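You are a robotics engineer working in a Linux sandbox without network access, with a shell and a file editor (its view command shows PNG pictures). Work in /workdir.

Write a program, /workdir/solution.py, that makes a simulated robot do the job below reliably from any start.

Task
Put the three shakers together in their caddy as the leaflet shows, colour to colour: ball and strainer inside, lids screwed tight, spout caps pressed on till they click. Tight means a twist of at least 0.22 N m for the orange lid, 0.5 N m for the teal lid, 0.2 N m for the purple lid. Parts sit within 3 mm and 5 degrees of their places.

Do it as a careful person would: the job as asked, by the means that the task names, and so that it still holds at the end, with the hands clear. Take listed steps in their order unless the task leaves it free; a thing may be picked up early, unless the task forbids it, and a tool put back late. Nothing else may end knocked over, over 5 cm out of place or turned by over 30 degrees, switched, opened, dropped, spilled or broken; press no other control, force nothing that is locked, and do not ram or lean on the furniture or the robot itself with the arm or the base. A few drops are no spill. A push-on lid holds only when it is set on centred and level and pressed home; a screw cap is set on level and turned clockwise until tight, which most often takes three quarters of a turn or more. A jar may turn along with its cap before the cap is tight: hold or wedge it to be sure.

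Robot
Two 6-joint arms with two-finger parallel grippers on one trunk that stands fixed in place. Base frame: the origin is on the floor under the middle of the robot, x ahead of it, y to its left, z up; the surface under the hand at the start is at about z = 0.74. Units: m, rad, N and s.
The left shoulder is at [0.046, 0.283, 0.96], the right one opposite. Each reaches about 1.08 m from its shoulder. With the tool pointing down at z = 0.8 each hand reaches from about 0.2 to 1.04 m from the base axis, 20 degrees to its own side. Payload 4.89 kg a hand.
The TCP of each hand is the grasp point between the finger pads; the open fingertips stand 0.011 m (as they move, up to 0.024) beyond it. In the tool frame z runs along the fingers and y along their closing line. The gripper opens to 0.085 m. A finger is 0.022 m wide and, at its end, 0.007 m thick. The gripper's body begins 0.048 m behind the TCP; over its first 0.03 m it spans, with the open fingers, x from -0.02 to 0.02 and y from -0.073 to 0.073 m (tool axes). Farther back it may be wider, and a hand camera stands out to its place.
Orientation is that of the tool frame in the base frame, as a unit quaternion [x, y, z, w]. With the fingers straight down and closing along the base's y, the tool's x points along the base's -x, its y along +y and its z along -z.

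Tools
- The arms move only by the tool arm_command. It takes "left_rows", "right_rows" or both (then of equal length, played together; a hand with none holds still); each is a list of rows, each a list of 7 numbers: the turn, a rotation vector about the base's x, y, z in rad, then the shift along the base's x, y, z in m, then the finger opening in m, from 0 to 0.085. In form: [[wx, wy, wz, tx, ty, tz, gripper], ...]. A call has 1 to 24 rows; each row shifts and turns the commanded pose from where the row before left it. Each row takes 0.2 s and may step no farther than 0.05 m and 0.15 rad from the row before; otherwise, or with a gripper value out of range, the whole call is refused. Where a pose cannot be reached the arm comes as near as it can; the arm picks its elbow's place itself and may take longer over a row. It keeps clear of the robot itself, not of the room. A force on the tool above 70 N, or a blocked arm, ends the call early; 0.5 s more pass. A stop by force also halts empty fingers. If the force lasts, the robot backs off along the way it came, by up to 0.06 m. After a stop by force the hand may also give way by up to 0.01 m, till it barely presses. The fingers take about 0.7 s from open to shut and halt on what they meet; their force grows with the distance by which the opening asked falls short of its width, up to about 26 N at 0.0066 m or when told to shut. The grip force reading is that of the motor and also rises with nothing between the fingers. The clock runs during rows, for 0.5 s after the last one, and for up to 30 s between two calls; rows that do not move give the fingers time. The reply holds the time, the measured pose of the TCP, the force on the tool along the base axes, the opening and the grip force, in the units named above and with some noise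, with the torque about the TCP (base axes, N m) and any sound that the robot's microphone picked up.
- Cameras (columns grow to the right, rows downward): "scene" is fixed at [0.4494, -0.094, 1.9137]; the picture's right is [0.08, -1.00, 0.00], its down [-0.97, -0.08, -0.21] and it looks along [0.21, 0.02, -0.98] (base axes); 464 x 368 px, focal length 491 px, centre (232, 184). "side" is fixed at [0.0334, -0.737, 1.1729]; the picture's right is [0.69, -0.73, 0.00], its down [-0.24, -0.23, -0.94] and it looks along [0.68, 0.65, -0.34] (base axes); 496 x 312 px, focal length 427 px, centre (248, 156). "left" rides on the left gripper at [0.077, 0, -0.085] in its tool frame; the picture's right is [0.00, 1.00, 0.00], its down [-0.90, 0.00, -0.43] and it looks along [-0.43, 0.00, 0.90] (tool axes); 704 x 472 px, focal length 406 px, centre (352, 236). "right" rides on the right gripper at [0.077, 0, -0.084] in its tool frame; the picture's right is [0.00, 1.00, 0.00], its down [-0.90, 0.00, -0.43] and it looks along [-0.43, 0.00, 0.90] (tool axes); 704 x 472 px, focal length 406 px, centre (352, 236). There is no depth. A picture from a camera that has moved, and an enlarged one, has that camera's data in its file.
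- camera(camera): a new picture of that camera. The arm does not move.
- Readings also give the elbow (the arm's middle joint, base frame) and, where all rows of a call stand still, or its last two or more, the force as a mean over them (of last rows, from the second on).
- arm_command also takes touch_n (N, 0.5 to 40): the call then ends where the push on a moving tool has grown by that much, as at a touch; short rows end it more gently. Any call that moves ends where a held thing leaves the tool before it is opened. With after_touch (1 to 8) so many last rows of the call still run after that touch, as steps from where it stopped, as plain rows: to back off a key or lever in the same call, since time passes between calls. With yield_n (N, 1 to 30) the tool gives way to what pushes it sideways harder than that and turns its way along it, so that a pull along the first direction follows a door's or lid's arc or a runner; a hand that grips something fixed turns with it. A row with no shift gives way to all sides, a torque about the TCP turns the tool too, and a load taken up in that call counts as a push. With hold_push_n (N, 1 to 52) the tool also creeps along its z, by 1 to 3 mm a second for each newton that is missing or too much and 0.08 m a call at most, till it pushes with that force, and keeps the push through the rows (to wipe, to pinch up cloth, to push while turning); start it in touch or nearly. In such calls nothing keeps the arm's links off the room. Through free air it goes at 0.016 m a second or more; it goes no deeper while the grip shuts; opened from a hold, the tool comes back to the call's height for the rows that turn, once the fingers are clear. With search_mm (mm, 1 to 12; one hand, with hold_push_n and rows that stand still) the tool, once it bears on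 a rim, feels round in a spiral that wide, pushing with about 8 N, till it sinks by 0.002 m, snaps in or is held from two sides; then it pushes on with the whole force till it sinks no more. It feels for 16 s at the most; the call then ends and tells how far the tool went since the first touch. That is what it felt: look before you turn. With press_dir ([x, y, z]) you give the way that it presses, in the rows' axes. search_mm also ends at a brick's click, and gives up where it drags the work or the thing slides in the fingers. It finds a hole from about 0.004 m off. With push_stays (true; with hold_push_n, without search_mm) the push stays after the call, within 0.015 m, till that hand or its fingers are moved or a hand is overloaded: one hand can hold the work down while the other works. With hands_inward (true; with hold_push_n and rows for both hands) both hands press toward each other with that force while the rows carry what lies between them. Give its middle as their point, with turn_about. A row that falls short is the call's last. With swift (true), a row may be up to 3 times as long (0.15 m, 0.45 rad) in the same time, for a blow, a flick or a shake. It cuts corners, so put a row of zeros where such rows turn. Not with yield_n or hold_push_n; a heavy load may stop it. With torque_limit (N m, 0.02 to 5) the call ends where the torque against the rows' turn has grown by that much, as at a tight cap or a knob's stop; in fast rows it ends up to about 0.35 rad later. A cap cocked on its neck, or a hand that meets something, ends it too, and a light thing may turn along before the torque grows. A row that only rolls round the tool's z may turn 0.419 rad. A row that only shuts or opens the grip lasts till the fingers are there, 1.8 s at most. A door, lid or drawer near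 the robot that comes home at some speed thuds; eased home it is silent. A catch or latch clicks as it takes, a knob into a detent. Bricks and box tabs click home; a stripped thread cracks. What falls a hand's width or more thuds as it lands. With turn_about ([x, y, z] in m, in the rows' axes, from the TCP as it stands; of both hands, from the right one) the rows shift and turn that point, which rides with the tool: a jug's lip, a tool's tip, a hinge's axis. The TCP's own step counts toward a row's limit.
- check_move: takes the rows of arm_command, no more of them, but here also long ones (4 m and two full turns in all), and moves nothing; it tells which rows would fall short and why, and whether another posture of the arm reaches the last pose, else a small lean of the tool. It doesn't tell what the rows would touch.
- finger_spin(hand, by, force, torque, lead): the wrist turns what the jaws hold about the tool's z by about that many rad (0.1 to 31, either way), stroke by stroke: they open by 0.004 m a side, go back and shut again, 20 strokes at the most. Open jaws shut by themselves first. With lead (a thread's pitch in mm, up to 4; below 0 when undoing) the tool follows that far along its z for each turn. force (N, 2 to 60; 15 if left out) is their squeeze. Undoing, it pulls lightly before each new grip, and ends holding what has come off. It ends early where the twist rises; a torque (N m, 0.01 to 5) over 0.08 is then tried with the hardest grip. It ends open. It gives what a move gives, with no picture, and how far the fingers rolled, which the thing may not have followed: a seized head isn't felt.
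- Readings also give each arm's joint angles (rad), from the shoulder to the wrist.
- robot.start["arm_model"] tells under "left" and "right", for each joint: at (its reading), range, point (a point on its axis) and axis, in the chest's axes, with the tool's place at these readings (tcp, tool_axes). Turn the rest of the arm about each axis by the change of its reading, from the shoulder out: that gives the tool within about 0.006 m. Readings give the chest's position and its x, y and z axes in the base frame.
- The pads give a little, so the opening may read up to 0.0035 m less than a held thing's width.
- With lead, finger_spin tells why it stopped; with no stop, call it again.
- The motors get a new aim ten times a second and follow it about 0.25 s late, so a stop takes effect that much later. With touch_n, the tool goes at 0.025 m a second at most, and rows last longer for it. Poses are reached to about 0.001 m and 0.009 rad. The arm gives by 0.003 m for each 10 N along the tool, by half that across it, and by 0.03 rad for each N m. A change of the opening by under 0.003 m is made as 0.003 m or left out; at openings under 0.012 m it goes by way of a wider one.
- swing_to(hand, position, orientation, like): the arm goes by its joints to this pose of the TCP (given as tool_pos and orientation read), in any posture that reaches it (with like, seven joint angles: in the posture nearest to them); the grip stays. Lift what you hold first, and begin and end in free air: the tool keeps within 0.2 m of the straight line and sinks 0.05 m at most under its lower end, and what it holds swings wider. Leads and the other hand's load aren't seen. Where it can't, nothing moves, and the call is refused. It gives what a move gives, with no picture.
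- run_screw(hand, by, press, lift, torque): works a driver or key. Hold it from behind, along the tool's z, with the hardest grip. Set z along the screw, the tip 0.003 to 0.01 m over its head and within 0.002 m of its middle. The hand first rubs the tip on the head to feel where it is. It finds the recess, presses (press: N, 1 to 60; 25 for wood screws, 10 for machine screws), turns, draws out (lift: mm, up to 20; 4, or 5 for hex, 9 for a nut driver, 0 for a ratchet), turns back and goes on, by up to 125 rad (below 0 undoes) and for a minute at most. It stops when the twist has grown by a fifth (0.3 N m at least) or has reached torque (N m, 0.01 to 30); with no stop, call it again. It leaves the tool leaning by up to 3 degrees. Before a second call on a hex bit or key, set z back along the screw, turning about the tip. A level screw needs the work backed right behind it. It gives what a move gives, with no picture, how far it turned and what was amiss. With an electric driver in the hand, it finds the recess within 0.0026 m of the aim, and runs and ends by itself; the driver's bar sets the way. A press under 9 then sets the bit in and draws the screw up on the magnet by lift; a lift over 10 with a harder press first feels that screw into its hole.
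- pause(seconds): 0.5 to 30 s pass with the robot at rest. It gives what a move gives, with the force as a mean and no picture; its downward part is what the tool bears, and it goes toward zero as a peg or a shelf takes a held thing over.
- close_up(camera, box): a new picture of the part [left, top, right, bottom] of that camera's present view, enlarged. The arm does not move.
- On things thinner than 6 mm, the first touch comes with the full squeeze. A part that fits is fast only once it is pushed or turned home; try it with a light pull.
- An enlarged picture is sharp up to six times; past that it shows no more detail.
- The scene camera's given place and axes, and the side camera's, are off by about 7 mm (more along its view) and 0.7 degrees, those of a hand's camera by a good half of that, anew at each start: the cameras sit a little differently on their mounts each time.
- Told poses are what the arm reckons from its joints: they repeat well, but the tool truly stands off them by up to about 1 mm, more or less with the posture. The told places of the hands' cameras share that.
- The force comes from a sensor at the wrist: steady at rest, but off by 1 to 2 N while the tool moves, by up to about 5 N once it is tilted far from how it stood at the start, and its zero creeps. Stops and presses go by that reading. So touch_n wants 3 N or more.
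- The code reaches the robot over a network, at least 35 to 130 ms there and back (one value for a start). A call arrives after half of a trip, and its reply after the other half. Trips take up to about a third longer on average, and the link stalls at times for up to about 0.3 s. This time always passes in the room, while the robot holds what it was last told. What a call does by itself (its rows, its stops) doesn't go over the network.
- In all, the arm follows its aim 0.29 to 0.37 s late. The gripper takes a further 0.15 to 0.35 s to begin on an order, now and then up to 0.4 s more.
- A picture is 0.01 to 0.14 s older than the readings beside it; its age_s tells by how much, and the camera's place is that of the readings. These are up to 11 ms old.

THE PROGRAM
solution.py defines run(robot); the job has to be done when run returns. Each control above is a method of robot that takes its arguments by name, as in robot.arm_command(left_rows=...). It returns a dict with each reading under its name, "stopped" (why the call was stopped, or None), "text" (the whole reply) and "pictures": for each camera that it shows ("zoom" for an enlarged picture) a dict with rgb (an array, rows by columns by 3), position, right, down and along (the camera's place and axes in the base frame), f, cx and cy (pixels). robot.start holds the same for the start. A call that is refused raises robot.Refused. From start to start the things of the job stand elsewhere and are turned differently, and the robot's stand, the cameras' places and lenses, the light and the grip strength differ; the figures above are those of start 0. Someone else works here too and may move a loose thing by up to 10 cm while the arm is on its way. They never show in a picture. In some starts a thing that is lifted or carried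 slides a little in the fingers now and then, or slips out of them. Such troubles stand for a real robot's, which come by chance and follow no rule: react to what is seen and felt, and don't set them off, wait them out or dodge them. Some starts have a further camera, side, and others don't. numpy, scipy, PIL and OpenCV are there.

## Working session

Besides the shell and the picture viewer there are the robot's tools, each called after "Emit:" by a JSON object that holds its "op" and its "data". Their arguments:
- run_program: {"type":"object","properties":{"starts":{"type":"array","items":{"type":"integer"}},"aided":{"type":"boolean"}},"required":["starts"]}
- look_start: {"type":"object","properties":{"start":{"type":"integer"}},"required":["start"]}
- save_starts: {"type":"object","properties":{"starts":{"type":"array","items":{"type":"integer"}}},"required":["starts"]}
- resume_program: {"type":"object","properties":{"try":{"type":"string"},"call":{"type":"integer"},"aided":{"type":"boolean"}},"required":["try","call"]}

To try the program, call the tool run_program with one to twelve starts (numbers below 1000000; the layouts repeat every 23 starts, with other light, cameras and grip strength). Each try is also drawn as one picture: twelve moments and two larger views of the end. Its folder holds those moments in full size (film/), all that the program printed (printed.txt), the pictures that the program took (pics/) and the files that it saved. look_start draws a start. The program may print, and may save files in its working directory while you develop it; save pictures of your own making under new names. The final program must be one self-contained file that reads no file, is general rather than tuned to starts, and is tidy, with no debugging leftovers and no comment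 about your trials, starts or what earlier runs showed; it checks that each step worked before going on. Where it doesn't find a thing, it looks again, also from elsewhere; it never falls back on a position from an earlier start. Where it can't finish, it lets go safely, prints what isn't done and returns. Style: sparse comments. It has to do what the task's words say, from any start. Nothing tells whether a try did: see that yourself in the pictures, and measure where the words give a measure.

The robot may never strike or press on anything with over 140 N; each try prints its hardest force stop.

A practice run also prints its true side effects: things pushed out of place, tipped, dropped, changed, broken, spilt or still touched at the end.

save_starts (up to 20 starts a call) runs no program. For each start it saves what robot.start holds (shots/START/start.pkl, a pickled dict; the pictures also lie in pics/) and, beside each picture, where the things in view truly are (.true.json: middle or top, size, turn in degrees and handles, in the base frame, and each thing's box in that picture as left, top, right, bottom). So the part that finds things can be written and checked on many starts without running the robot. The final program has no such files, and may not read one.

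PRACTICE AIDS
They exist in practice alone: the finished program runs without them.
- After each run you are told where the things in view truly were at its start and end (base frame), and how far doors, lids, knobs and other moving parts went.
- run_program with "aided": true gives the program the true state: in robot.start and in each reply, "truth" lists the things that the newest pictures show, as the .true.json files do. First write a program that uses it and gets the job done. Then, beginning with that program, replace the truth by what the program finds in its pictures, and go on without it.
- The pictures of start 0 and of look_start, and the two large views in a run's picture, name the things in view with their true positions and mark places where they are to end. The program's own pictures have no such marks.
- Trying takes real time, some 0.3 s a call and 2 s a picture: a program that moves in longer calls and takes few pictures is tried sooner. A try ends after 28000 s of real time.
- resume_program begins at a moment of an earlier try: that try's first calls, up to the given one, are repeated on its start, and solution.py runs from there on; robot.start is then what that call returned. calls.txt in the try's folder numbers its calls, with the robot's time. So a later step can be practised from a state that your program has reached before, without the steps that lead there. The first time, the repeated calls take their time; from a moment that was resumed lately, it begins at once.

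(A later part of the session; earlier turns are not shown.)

```bash
cd /workdir; export OMP_NUM_THREADS=1; (python3 tmp/t21.py cap 0 0; python3 tmp/t21.py cap 1.5708 0; python3 tmp/t21.py cap 1.5708 90; python3 tmp/t21.py cap 3.1415 0; python3 tmp/t21.py cup 1.5708 90;  python3 tmp/t21.py cup 1.5708 45 ) > tmp/m1.txt 2>&1 &
(python3 tmp/t21.py lid 0 0;  python3 tmp/t21.py lid 2.58 90; python3 tmp/t21.py lid 2.58 0; python3 tmp/t21.py lid 1.5708 90; python3 tmp/t21.py lid 1.5708 0;python3 tmp/t21.py cup 1.5708 0) > tmp/m2.txt 2>&1; wait; paste tmp/m1.txt tmp/m2.txt
```

```text
cap 0.0 0 [ 0.595 -0.07   0.   ]	lid 0.0 0 [ 0.595 -0.07   0.   ]
-0.075  0 0 0 0 0 0 0 0	-0.075  0 0 0 0 0 0 0 0
-0.060  0 0 0 0 0 0 0 0	-0.060  - 0 0 0 - 0 0 0
-0.047  0 0 0 0 0 0 0 0	-0.047  - - 0 - - - 0 0
-0.030  - - 0 - - - 0 0	-0.030  - - - - - - - 0
 0.000  - - 2 - - - 0 0	 0.000  - - - - - - - 0
 0.030  - - 0 - - - 0 0	 0.030  - - - - - - - 0
 0.047  0 0 0 0 0 0 0 0	 0.047  - - 0 - - - 0 0
 0.060  0 0 0 0 0 0 0 0	 0.060  - 0 0 0 - 0 0 0
 0.075  0 0 0 0 0 0 0 0	 0.075  0 0 0 0 0 0 0 0
 0.090  0 0 0 0 0 0 0 0	 0.090  0 0 0 0 0 0 0 0
 0.110  0 0 0 0 0 0 0 0	 0.110  0 0 0 0 0 0 0 0
cap 1.5708 0 [ 0.595 -0.07   0.   ]	lid 2.58 90 [ 0.595 -0.07   0.   ]
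-0.075  0 0 0 0 0 0 0 0	-0.075  0 0 0 0 0 0 0 0
-0.060  0 0 0 0 0 0 0 0	-0.060  - 0 0 0 - 0 0 0
-0.047  0 0 0 0 0 0 0 0	-0.047  - - - - - - 0 0
-0.030  - - 0 - - - 0 0	-0.030  - - - - - - - 0
 0.000  - - X - - - 1 0	 0.000  - - - - - - - -
 0.030  - - 0 - - - 0 0	 0.030  - - - - - - - 0
 0.047  0 0 0 0 0 0 0 0	 0.047  - - - - - - 0 0
 0.060  0 0 0 0 0 0 0 0	 0.060  - 0 0 0 - 0 0 0
 0.075  0 0 0 0 0 0 0 0	 0.075  0 0 0 0 0 0 0 0
 0.090  0 0 0 0 0 0 0 0	 0.090  0 0 0 0 0 0 0 0
 0.110  0 0 0 0 0 0 0 0	 0.110  0 0 0 0 0 0 0 0
cap 1.5708 90 [ 0.595 -0.07   0.   ]	lid 2.58 0 [ 0.595 -0.07   0.   ]
-0.075  0 0 0 0 0 0 0 0	-0.075  0 0 0 0 0 0 0 0
-0.060  0 0 0 0 0 0 0 0	-0.060  - 0 0 0 - 0 0 0
-0.047  1 0 0 1 1 0 0 0	-0.047  - - 0 - - - 0 0
-0.030  - - 1 - - - 0 0	-0.030  - - - - - - - 0
 0.000  - - 3 - - - 0 0	 0.000  - - - - - - - 0
 0.030  - - 1 - - - 0 0	 0.030  - - - - - - - 0
 0.047  1 0 0 1 1 0 0 0	 0.047  - - - - - - 0 0
 0.060  0 0 0 0 0 0 0 0	 0.060  - - 0 - - - 0 0
 0.075  0 0 0 0 0 0 0 0	 0.075  0 0 0 0 0 0 0 0
 0.090  0 0 0 0 0 0 0 0	 0.090  0 0 0 0 0 0 0 0
 0.110  0 0 0 0 0 0 0 0	 0.110  0 0 0 0 0 0 0 0
cap 3.1415 0 [ 0.595 -0.07   0.   ]	lid 1.5708 90 [ 0.595 -0.07   0.   ]
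-0.075  0 0 0 0 0 0 0 0	-0.075  0 0 0 0 0 0 0 0
-0.060  0 0 0 0 0 0 0 0	-0.060  - - 0 0 - - 0 0
-0.047  0 0 0 0 0 0 0 0	-0.047  - - - - - - 0 0
-0.030  - - 0 - - - 0 0	-0.030  - - - - - - - 0
 0.000  - - X - - - 0 0	 0.000  - - - - - - - 0
 0.030  - - 0 - - - 0 0	 0.030  - - - - - - - 0
 0.047  0 0 0 0 0 0 0 0	 0.047  - - - - - - 0 0
 0.060  0 0 0 0 0 0 0 0	 0.060  - - 0 0 - - 0 0
 0.075  0 0 0 0 0 0 0 0	 0.075  0 0 0 0 0 0 0 0
 0.090  0 0 0 0 0 0 0 0	 0.090  0 0 0 0 0 0 0 0
 0.110  0 0 0 0 0 0 0 0	 0.110  0 0 0 0 0 0 0 0
cup 1.5708 90 [ 0.595 -0.07   0.   ]	lid 1.5708 0 [ 0.595 -0.07   0.   ]
-0.075  0 0 0 0 0 0 0 0	-0.075  0 0 0 0 0 0 0 0
-0.060  0 0 0 0 0 0 0 0	-0.060  0 0 0 0 0 0 0 0
-0.047  - - - - - 0 - -	-0.047  - - 0 - - 0 0 0
-0.030  - - - - - - - -	-0.030  - - - - - - - 0
 0.000  - - - - - - - -	 0.000  - - - - - - - 0
 0.030  - - - - - - - -	 0.030  - - - - - - - 0
 0.047  - - - - - 0 - -	 0.047  - - - - - - - 0
 0.060  0 0 0 0 0 0 0 0	 0.060  0 0 0 0 0 0 0 0
 0.075  0 0 0 0 0 0 0 0	 0.075  0 0 0 0 0 0 0 0
 0.090  0 0 0 0 0 0 0 0	 0.090  0 0 0 0 0 0 0 0
 0.110  0 0 0 0 0 0 0 0	 0.110  0 0 0 0 0 0 0 0
cup 1.5708 45 [ 0.595 -0.07   0.   ]	cup 1.5708 0 [ 0.595 -0.07   0.   ]
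-0.075  - 0 0 - - 0 0 0	-0.075  - - - - - - - 0
-0.060  - 0 - - - 0 0 0	-0.060  - - - - - - - 0
-0.047  - - - - - - 0 0	-0.047  - - - - - - - 0
-0.030  - - - - - - 0 0	-0.030  - - - - - - - 0
 0.000  - - - - - - - -	 0.000  - - - - - - - 0
 0.030  - - - - - - - -	 0.030  - - 0 - - - 0 0
 0.047  - - - - - - - -	 0.047  - - - - - - - 0
 0.060  - - - 0 - - - 0	 0.060  - - - - - - - 0
 0.075  - - 0 0 - - 0 0	 0.075  - - - - - - 0 0
 0.090  0 0 0 0 0 0 0 0	 0.090  0 0 0 0 0 0 0 0
 0.110  0 0 0 0 0 0 0 0	 0.110  0 0 0 0 0 0 0 0
```

```bash
cd /workdir; sed -n 150,490p src/b_vision.py; ./build.sh
```

```text
    def hides(self, eye, points):
        a, b = mapped(self.inverse, eye[None]), mapped(self.inverse, points)
        _, across, up = (a + (b - a) * a[:, :1] / (a - b)[:, :1]).T
        return (a[:, 0] * b[:, 0] < 0) & (abs(across) < LEAFLET_SIZE[0] + 0.002) & (up < 2 * LEAFLET_SIZE[1])


# ---------------------------------------------------------------- seeing

def white_balance(rgb):
    """Channel gains that give the coolest large surface, the grey mat, its proper colour."""
    light = np.log(rgb[::4, ::4].reshape(-1, 3) + 1)
    light = light[(light.mean(1) > np.median(light.mean(1)) - 0.7) & (light.max(1) < 5.5)]
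    warmth = light[:, 0] - light[:, 2]
    low, high = np.percentile(warmth, [5, 30])
    cast = np.median((light - light[:, 1:2])[(warmth >= low) & (warmth <= high)], 0) + [0.03, 0, 0.01]
    return np.exp(cast.max() - cast).astype(np.float32)


class View:
    """One picture of a hand camera."""

    def __init__(self, picture, arm):
        self.arm, self.f = arm, picture['f']
        self.centre = np.array([picture['cx'], picture['cy']]) - 0.5
        axes = Rotation.from_matrix(np.column_stack([picture[key] for key in ('right', 'down', 'along')]))
        self.told = pose(axes.as_matrix(), picture['position'])
        self.place()
        rgb = cv2.GaussianBlur(np.asarray(picture['rgb'], np.float32), (0, 0), 0.7)
        if arm.gains is None:
            arm.gains = white_balance(rgb)
        self.image = np.minimum(rgb * arm.gains, 255)
        self.light = np.log(self.image + 12)
        self.size = np.array(self.image.shape[1::-1])
        self.tones, self.masks = {}, {}
        self.fingers = np.zeros(self.image.shape[:2], np.uint8)
        y, z = arm.width / 2, fingertip(arm.width)
        links = [[(0.012, y - 0.001, z + 0.001), (0.012, y + 0.009, z + 0.001), (0.012, y - 0.001, z - 0.04), (0.012, y + 0.02, z - 0.04)],
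                 [(0.012, y + 0.001, z - 0.036), (0.012, y + 0.03, z - 0.036), (0.018, 0.073, -0.07), (0.018, 0.004, -0.065)]]
        for link, side in itertools.product(links, (1, -1)):
            corners = np.vstack([np.multiply(link, (a, side, 1)) for a in (1, -1)])
            cv2.fillConvexPoly(self.fingers, self.hull(mapped(arm.at, corners)), 1)

    def place(self):
        self.T = self.told @ pose(turn(self.arm.mount[3:]), self.arm.mount[:3])
        self.eye, self.R = self.T[:3, 3], self.T[:3, :3]

    def pixels(self, points):
        local = (points - self.eye) @ self.R
        return self.centre + self.f * local[..., :2] / np.maximum(local[..., 2:], 0.01)

    def hull(self, points):
        return cv2.convexHull(self.pixels(points).round().astype(np.int32))

    def rays(self, pixels):
        flat = (pixels - self.centre) / self.f
        return unit(np.concatenate([flat, np.ones_like(flat[..., :1])], -1)) @ self.R.T

    def ground(self, pixels, height):
        rays = self.rays(pixels)
        return self.eye + rays * (height - self.eye[2]) / np.minimum(rays[..., 2:], -1e-3)

    def read(self, image, pixels):
        x, y = np.moveaxis(pixels.round().clip(0, self.size - 1).astype(int), -1, 0)
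        return image[y, x]

    def shows(self, pixels):
        return ((pixels > 2) & (pixels < self.size - 3)).all(-1) & (self.read(self.fingers, pixels) == 0)

    def tone(self, colour):
        """How much each pixel has the colour, from 0 to 1; white counts by brightness alone."""
        if colour not in self.tones:
            red, green, blue = np.moveaxis(self.light, 2, 0)
            a, b = red - green, green - blue
            limits = {'orange': lambda: ((a - 0.26) / 0.2, (b - 0.05) / 0.1), 'teal': lambda: ((-a - 0.2) / 0.3, (b + 0.25) / 0.1),
                      'purple': lambda: ((a - b - 0.2) / 0.35, (-b - 0.05) / 0.15, (a + 0.05) / 0.1),
                      'yellow': lambda: ((b - 0.42) / 0.3, (0.4 - a) / 0.08, (a + 0.1) / 0.1)}
            self.tones[colour] = blue / 0.2 if colour == 'white' else np.min(limits[colour](), 0).clip(0, 1)
        return self.tones[colour]

    def mask(self, colour):
        if colour not in self.masks:
            self.masks[colour] = self.whites() if colour == 'white' else self.tone(colour) > 0.5
        return self.masks[colour]

    def whites(self):
        """Narrow stretches that are neutral and lighter than their surroundings."""
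        small = cv2.resize((self.light * 40).astype(np.uint8), None, fx=0.25, fy=0.25, interpolation=cv2.INTER_AREA)
        around = cv2.resize(cv2.medianBlur(small, 41).astype(np.float32), self.size.tolist()) / 40
        warmth, wood = (x[..., 0] - x[..., 2] for x in (self.light, around))
        blue = self.light[..., 2]
        lighter = (blue - around[..., 2] > 0.16) & (cv2.morphologyEx(blue, cv2.MORPH_TOPHAT, np.ones((27, 27))) > 0.12)
        return lighter & (np.ptp(self.light, axis=2) < 0.33) & ((wood < 0.22) | (warmth < wood - 0.15))

    def patches(self, colour, known=()):
        """Pixels of each patch of the colour that shows whole and belongs to no known thing, largest first."""
        mask = self.mask(colour).astype(np.uint8)
        for thing in known:
            if thing.colour == colour or colour == 'white' and thing.kind == 'cup':
                hull = self.hull(mapped(thing.T, thing.shape.cloud * 1.06))
                cv2.polylines(cv2.fillConvexPoly(mask, hull, 0), [hull], True, 0, 4)
        mask = cv2.morphologyEx(mask & (self.fingers == 0), cv2.MORPH_CLOSE, np.ones((3, 3)))
        found = []
        for outline in cv2.findContours(mask, cv2.RETR_EXTERNAL, cv2.CHAIN_APPROX_NONE)[0]:
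            border = outline[:, 0]
            if len(border) > 25:
                size = np.ptp(border, axis=0).max() * norm(self.ground(border.mean(0), MAT) - self.eye) / self.f
                if 0.018 < size < 0.18 and np.mean([self.shows(border + d) for d in ((2, 2), (-2, 2))]) > 0.9:
                    filled = cv2.drawContours(0 * mask, [cv2.convexHull(outline) if colour == 'white' else outline], 0, 1, -1)
                    found.append(cv2.findNonZero(filled)[:, 0])
        return sorted(found, key=len, reverse=True)

    def cover(self, thing, others):
        """How much of the thing's coloured surface shows its colour; NaN where the picture cannot tell."""
        span = np.ptp(self.pixels(mapped(thing.T, thing.shape.cloud)), axis=0)
        grid = self.pixels(thing.p) + span * np.mgrid[-0.6:0.6:30j, -0.6:0.6:30j].reshape(2, -1).T
        rays = self.rays(grid)
        face, length = thing.hit(self.eye, rays)
        toned = (thing.shape.tone[face] > 0) & (face != 0)
        keep = toned & self.shows(grid)
        for other in set(others) - {thing}:
            keep[keep] = ~other.hides(self.eye, (self.eye + rays * length[:, None])[keep])
        if keep.sum() < max(40, 0.5 * toned.sum()) or norm(thing.p - self.eye) > 0.5 or thing.overturned:
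            return np.nan
        return self.read(self.mask(thing.colour), grid[keep]).mean()

    def snap(self, pixels, normals, reach, colour, sides):
        """The offset of the best edge along each normal and its quality.
        Sides tell where the colour lies, 0 for unknown; in glare it is not judged."""
        step = 0.5 if reach < 5 else 1.
        pad = int(round(2 / step))
        offsets = np.arange(-int(reach / step) - pad, int(reach / step) + pad + 1) * step
        strips = (pixels[:, None] + offsets[:, None] * normals[:, None]).astype(np.float32)
        along = (normals[:, None, ::-1] * [1.2, -1.2]).astype(np.float32)
        first, middle, last = (cv2.remap(self.image, strips + k * along, None, cv2.INTER_LINEAR, None, cv2.BORDER_REPLICATE) for k in (-1, 0, 1))
        colours = (first + middle + last) / 3
        change = ndimage.gaussian_filter1d(norm(np.gradient(colours, step, axis=1)), 0.35 / step, axis=1)
        strength = (change - 0.4 * norm(last - first)).clip(0) / (colours.mean(2) + 30)
        tone = cv2.remap(self.tone(colour), strips, None, cv2.INTER_LINEAR, None, cv2.BORDER_REPLICATE)
        glare = (colours.max(2) > 250) & (colours.min(2) < 215) & (colour != 'white')
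        telling = (sides[:, None] > 0) & ~glare[:, :-2 * pad] | (sides[:, None] < 0) & ~glare[:, 2 * pad:]
        gate = np.where(telling, (1.6 * sides[:, None] * (tone[:, :-2 * pad] - tone[:, 2 * pad:])).clip(0, 1), 1)
        a, b, c = (change[:, pad + k:len(offsets) - pad + k] for k in (-1, 0, 1))
        quality = (strength ** 2 / (strength ** 2 + 0.025 ** 2))[:, pad:-pad] * gate * ((b >= a) & (b > c))
        best = np.arange(len(pixels)), np.argmax(quality * strength[:, pad:-pad] ** 0.3 * np.exp(-(offsets[pad:-pad] / reach) ** 2), 1)
        fine = ((a - c) / np.minimum(2 * (a - 2 * b + c), -1e-6))[best].clip(-0.5, 0.5)
        return offsets[pad:-pad][best[1]] + step * fine, quality[best]

    def edges(self, thing, reach, others=()):
        """Rows of: edge point, how the edge moves in the picture as the point moves, its offset, weight and quality."""
        shape, R = thing.shape, thing.T[:3, :3]
        points, tangents, corner = shape.contour((self.eye - thing.p) @ R)
        points = points @ R.T + thing.p
        keep = self.shows(self.pixels(points))
        for other in {thing, *others}:
            keep[keep] = ~other.hides(self.eye, points[keep])
        points, tangents, corner, pixels = points[keep], tangents[keep] @ R.T, corner[keep], self.pixels(points[keep])
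        normals = unit(self.pixels(points + 1e-4 * tangents) - pixels)[:, ::-1] * [1, -1]
        rays = self.rays(np.vstack([pixels - 1.5 * normals, pixels + 1.5 * normals]))
        inner, outer = faces = thing.hit(self.eye, rays)[0].reshape(2, -1)
        tones = 1. * (faces >= 0) if thing.overturned else shape.tone[faces]
        weights = np.where(corner > 0, shape.crease[corner], np.where(faces.min(0) < 0, 0.5, 0.2))
        for other in {other for other in others if other.colour == thing.colour and norm(other.p - thing.p) < 0.15} - {thing}:
            alike = (faces < 0) & (other.shape.tone[other.hit(self.eye, rays)[0]] > 0).reshape(2, -1)
            tones[alike], weights[alike.any(0)] = 1, 0.1
        sides = tones[0] - tones[1]
        weights[sides != 0] = 1
        weights = weights * norm(np.cross(tangents, unit(points - self.eye)))
        keep = (inner != outer) & ((corner == 0) | (sides != 0) | (np.maximum(inner, outer) == corner) & (abs(inner - outer) == 1))
        if reach > 5:
            keep &= sides != 0
        if not keep.any():
            return np.zeros((0, 9))
        points, pixels, normals = points[keep], pixels[keep], normals[keep]
        slopes = np.column_stack([self.f * normals, -dot(normals, pixels - self.centre)]) @ self.R.T / ((points - self.eye) @ self.R[:, 2:])
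        held = self.arm.held and self.arm.held.like(thing)
        shaded = norm(thing.p - self.eye) < 0.16 and (thing.colour == 'white' or held and reach < 10)
        offsets, quality = self.snap(pixels, normals, reach, thing.colour, sides[keep] * (not shaded))
        return np.column_stack([points, slopes, offsets, weights[keep], quality])

    def shows_knob(self, strainer):
        """Whether the inner edges of a strainer show; its outer ones look like the rim of a bare cup."""
        rows = self.edges(strainer, 2)
        rows = rows[norm(np.cross(rows[:, :3] - strainer.p, strainer.axis)) < 0.021]
        return rows[:, 7] @ (rows[:, 8] * np.exp(-0.5 * (rows[:, 6] / 0.8) ** 2)) > 0.23 * (rows[:, 7].sum() + 3)


def solve(J, rows, reach, stiffness, strain):
    """The robust least-squares step for edge rows, held by springs that are already strained."""
    offsets, trust = rows[:, 6], rows[:, 7] * rows[:, 8]
    weights = trust
    for scale in (reach, reach / 2, reach / 3, reach / 4):
        step = np.linalg.solve((J.T * weights) @ J + stiffness, J.T @ (weights * offsets) - stiffness @ strain)
        weights = trust / (1 + ((offsets - J @ step) / scale) ** 2)
    return step


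def fit(views, things, spread, others=(), reaches=(9, 4, 2.5, 2), axes=np.eye(3)):
    """Moves the things together onto their edges. The spread (m and rad, along the axes) is how far they may be off."""
    start, moved = np.mean([thing.p for thing in things], 0), np.zeros(6)
    A = np.kron(np.eye(2), axes)
    stiffness = A @ np.diag(np.asarray(spread, float) ** -2) @ A.T
    for reach in reaches:
        rows = np.vstack([view.edges(thing, reach, [*others, *things]) for view in views for thing in things])
        pivot = start + moved[:3]
        J = np.column_stack([rows[:, 3:6], np.cross(rows[:, :3] - pivot, rows[:, 3:6])])
        step = solve(J, rows, reach, stiffness, moved)
        moved += step
        for thing in things:
            thing.T = pose(turn(step[3:]), pivot + step[:3]) @ shifted(thing.T, -pivot)
    support = rows[:, 8] * np.exp(-0.5 * ((rows[:, 6] - J @ step) / 0.8) ** 2)
    for thing in things:
        thing.score, thing.share = rows[:, 7] @ (support - 0.45), rows[:, 7] @ support / (rows[:, 7].sum() + 3)
    return things[0].share


def calibrate(arm, views, wells):
    """Finds how the hand's camera truly sits, from pictures of the wells taken from several sides."""
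    spread = np.r_[0.02, 0.02, 0.001, 1e-4, 1e-4, 0.05, [0.004] * 3, [0.01] * 3, [0.0004] * 3 * len(views)]
    state = np.r_[np.zeros(6), arm.mount, np.zeros(3 * len(views))]
    told = [view.told for view in views]
    for reach in (36, 20, 10, 5, 2.5, 2, 2):
        pivot, blocks, columns = wells[1].p.copy(), [], []
        for k, view in enumerate(views):
            rows = np.vstack([view.edges(well, reach, wells) for well in wells])
            points, slopes = rows[:, :3], rows[:, 3:6]
            blocks.append(rows)
            columns.append(np.column_stack([slopes, np.cross(points - pivot, slopes), -slopes @ view.R, -np.cross(points - view.eye, slopes) @ view.R,
                                            np.kron(np.eye(len(views))[k], -slopes)]))
        J, rows = np.vstack(columns), np.vstack(blocks)
        step = solve(J, rows, reach, np.diag((3 / spread) ** 2), state)
        state += step
        arm.mount = state[6:12].copy()
        for well in wells:
            well.T = pose(turn(step[3:6]), pivot + step[:3]) @ shifted(well.T, -pivot)
        for view, T, slip in zip(views, told, state[12:].reshape(-1, 3)):
            view.told = shifted(T, slip)
            view.place()
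    return min(rows[:, 7] @ (rows[:, 8] * (abs(rows[:, 6]) < 1)) / (rows[:, 7].sum() + 3) for rows in blocks)


def directions(tilt, count):
    return [turn(a * UP) @ [np.sin(np.radians(tilt)), 0, np.cos(np.radians(tilt))] for a in np.arange(count) * 2 * np.pi / count]


STANCES = {'ball': [UP], 'cup': [UP, *directions(14, 4), *directions(90, 16), -UP],
           'strainer': [UP, *directions(18, 6), *directions(149, 8)],
           'lid': [UP, *directions(12, 4), *directions(90, 10), *directions(148, 8)],
           'cap': [UP, *directions(25, 6), *directions(90, 10), -UP]}
LOOSE = (0.03, 0.03, 0.004, 0.3, 0.3, 0.3)
SEATED = (0.001, 0.001, 0.004, 0.3, 0.3, 0.3)


def guesses(view, pixels, colour):
    """Resting parts whose coloured outline would cover this patch of pixels, best first, with the overlap."""
    low, high = pixels.min(0), pixels.max(0)
    middle, size = (low + high) / 2, (high - low).max() * 0.85 + 4
    grid = (middle + size * np.mgrid[-1:1:26j, -1:1:26j].reshape(2, -1).T).round()
    grid = grid[view.shows(grid)]
    patch = np.isin(grid @ [1, 4096], pixels @ [1, 4096])
    rays, found = view.rays(grid), []
    for kind in KINDS[colour] if patch.any() else ():
        shape = SHAPES[kind]
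        for axis in STANCES[kind]:
            band = 0.016 * axis * (kind == 'cup')
            height = (TABLE + MAT) / 2 + shape.below(axis) + band[2]
            thing, aim = Thing(kind, colour, frame(np.zeros(3), axis)), grid[patch].mean(0)
            for _ in range(2):
                thing.T[:3, 3] = view.ground(aim, height) - band
                face = thing.hit(view.eye, rays)[0]
                covered = face >= 0 if kind == 'strainer' else shape.tone[face] > 0
                if covered.any():
                    aim = aim + grid[patch].mean(0) - grid[covered].mean(0)
            found.append(((covered & patch).sum() / (covered | patch).sum(), thing))
    return sorted(found, key=lambda pair: -pair[0])


def identify(views, candidates, others, spread=LOOSE):
    """Fits each candidate and gives the best, with its lead over any that would need another grasp."""
    for thing in candidates:
        fit(views[-1:], [thing], spread, others)
        if len(views) > 1:
            fit(views, [thing], spread, others, (14, 7, 4, 2.5, 2))
        if thing.kind == 'ball':
            thing.T = pose(p=thing.p)
        if len(views) > 1 and thing.p[2] - thing.shape.below(thing.axis) < TABLE - 0.008:
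            thing.score, thing.share = -99, 0
        thing.score -= 3 * (thing.tilt > 0.8)
    best = max(candidates, key=lambda thing: thing.score)
    best.lead = best.score - max([0] + [thing.score for thing in candidates if thing.kind != best.kind or angle(thing.axis, best.axis) > 0.5])
    return best


def find_caddy(view, group):
    """Moves the group (the three wells first, then what stands in them) to where the picture shows it."""
    spots = [(i, pixels.mean(0)) for i, colour in enumerate(COLOURS) for pixels in view.patches(colour)]
    row, best = group[0].p - group[2].p, None
    for ((i, first), (j, second)), height in itertools.product(itertools.combinations(spots, 2), (0.775, 0.825, 0.875)):
        a, b = view.ground(first, height), view.ground(second, height)
        if i < j and abs(norm(a - b) / (j - i) - WELL_SPACING) < 0.012:
            R = turn(UP * (np.arctan2(*(a - b)[1::-1]) - np.arctan2(*row[1::-1])))
            move = pose(R, ((a + b) - R @ (group[i].p + group[j].p)) / 2 * [1, 1, 0])
            trial = [thing.at(move @ thing.T) for thing in group]
            if fit([view], trial, (0.02, 0.02, 0.003, 1e-4, 1e-4, 0.1), reaches=(20, 9, 4, 2.5, 2)) > (best[0].share if best else 0.5):
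                best = trial
    for thing, found in zip(group, best or ()):
        thing.T = shifted(found.T, UP * (thing.p[2] - found.p[2]))
    return best is not None


def find_outline(views, T, sides, shade, reach):
    """Shifts and turns T on the table until the pictures show a step of this shade across its sides (from, to, outward)."""
    points = np.vstack([np.linspace(a, b, 30) for a, b, _ in sides])
    outward = np.repeat([0.002 * out for _, _, out in sides], 30, axis=0)
    for x, y, yaw in ((reach, 0, 0.15), (0, reach, 0), (0.006, 0, 0.015), (0, 0.006, 0)):
        grid = np.meshgrid(*(np.linspace(-a, a, 1 + 2 * int(a / b)) for a, b in ((x, 0.002), (y, 0.001), (yaw, min(yaw / 5, 0.01) + 1e-9))))
        x, y, yaw = (a.reshape(-1, 1) for a in grid)
        trials, contrast = T @ pose(turn(yaw * UP), x * AHEAD + y * LEFT), 0
        for view in views:
            inner, outer = (view.pixels(mapped(trials, points + k * outward)) for k in (-1, 1))
            step = (view.read(view.light, outer) - view.read(view.light, inner)) @ shade
            contrast += (step.clip(-0.1, 0.3) * view.shows(inner) * view.shows(outer)).sum(1)
        T = trials[np.argmax(contrast)]
    return T


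def find_mat(views, guess):
    x, y = MAT_SIZE
    sides = [((-x, -y, TABLE), (-x, y, TABLE), -AHEAD), ((x, -y, MAT), (x, y, MAT), AHEAD)]
    return find_outline(views, guess, sides + [((-x, k * y, MAT), (x, k * y, MAT), k * LEFT) for k in (1, -1)], [1, 0, -1], 0.12)


def find_leaflet(views, guess):
    foot, up = CARD[:3, 3], CARD[:3, 2]
    ends = [foot + k * LEAFLET_SIZE[0] * LEFT for k in (1, -1)]
    sides = [(foot, end, -up) for end in ends] + [(end, end + 0.25 * up, unit(end - foot)) for end in ends]
    return find_outline(views, guess, sides, [0, 0, -1], 0.06)
1629 solution.py
```

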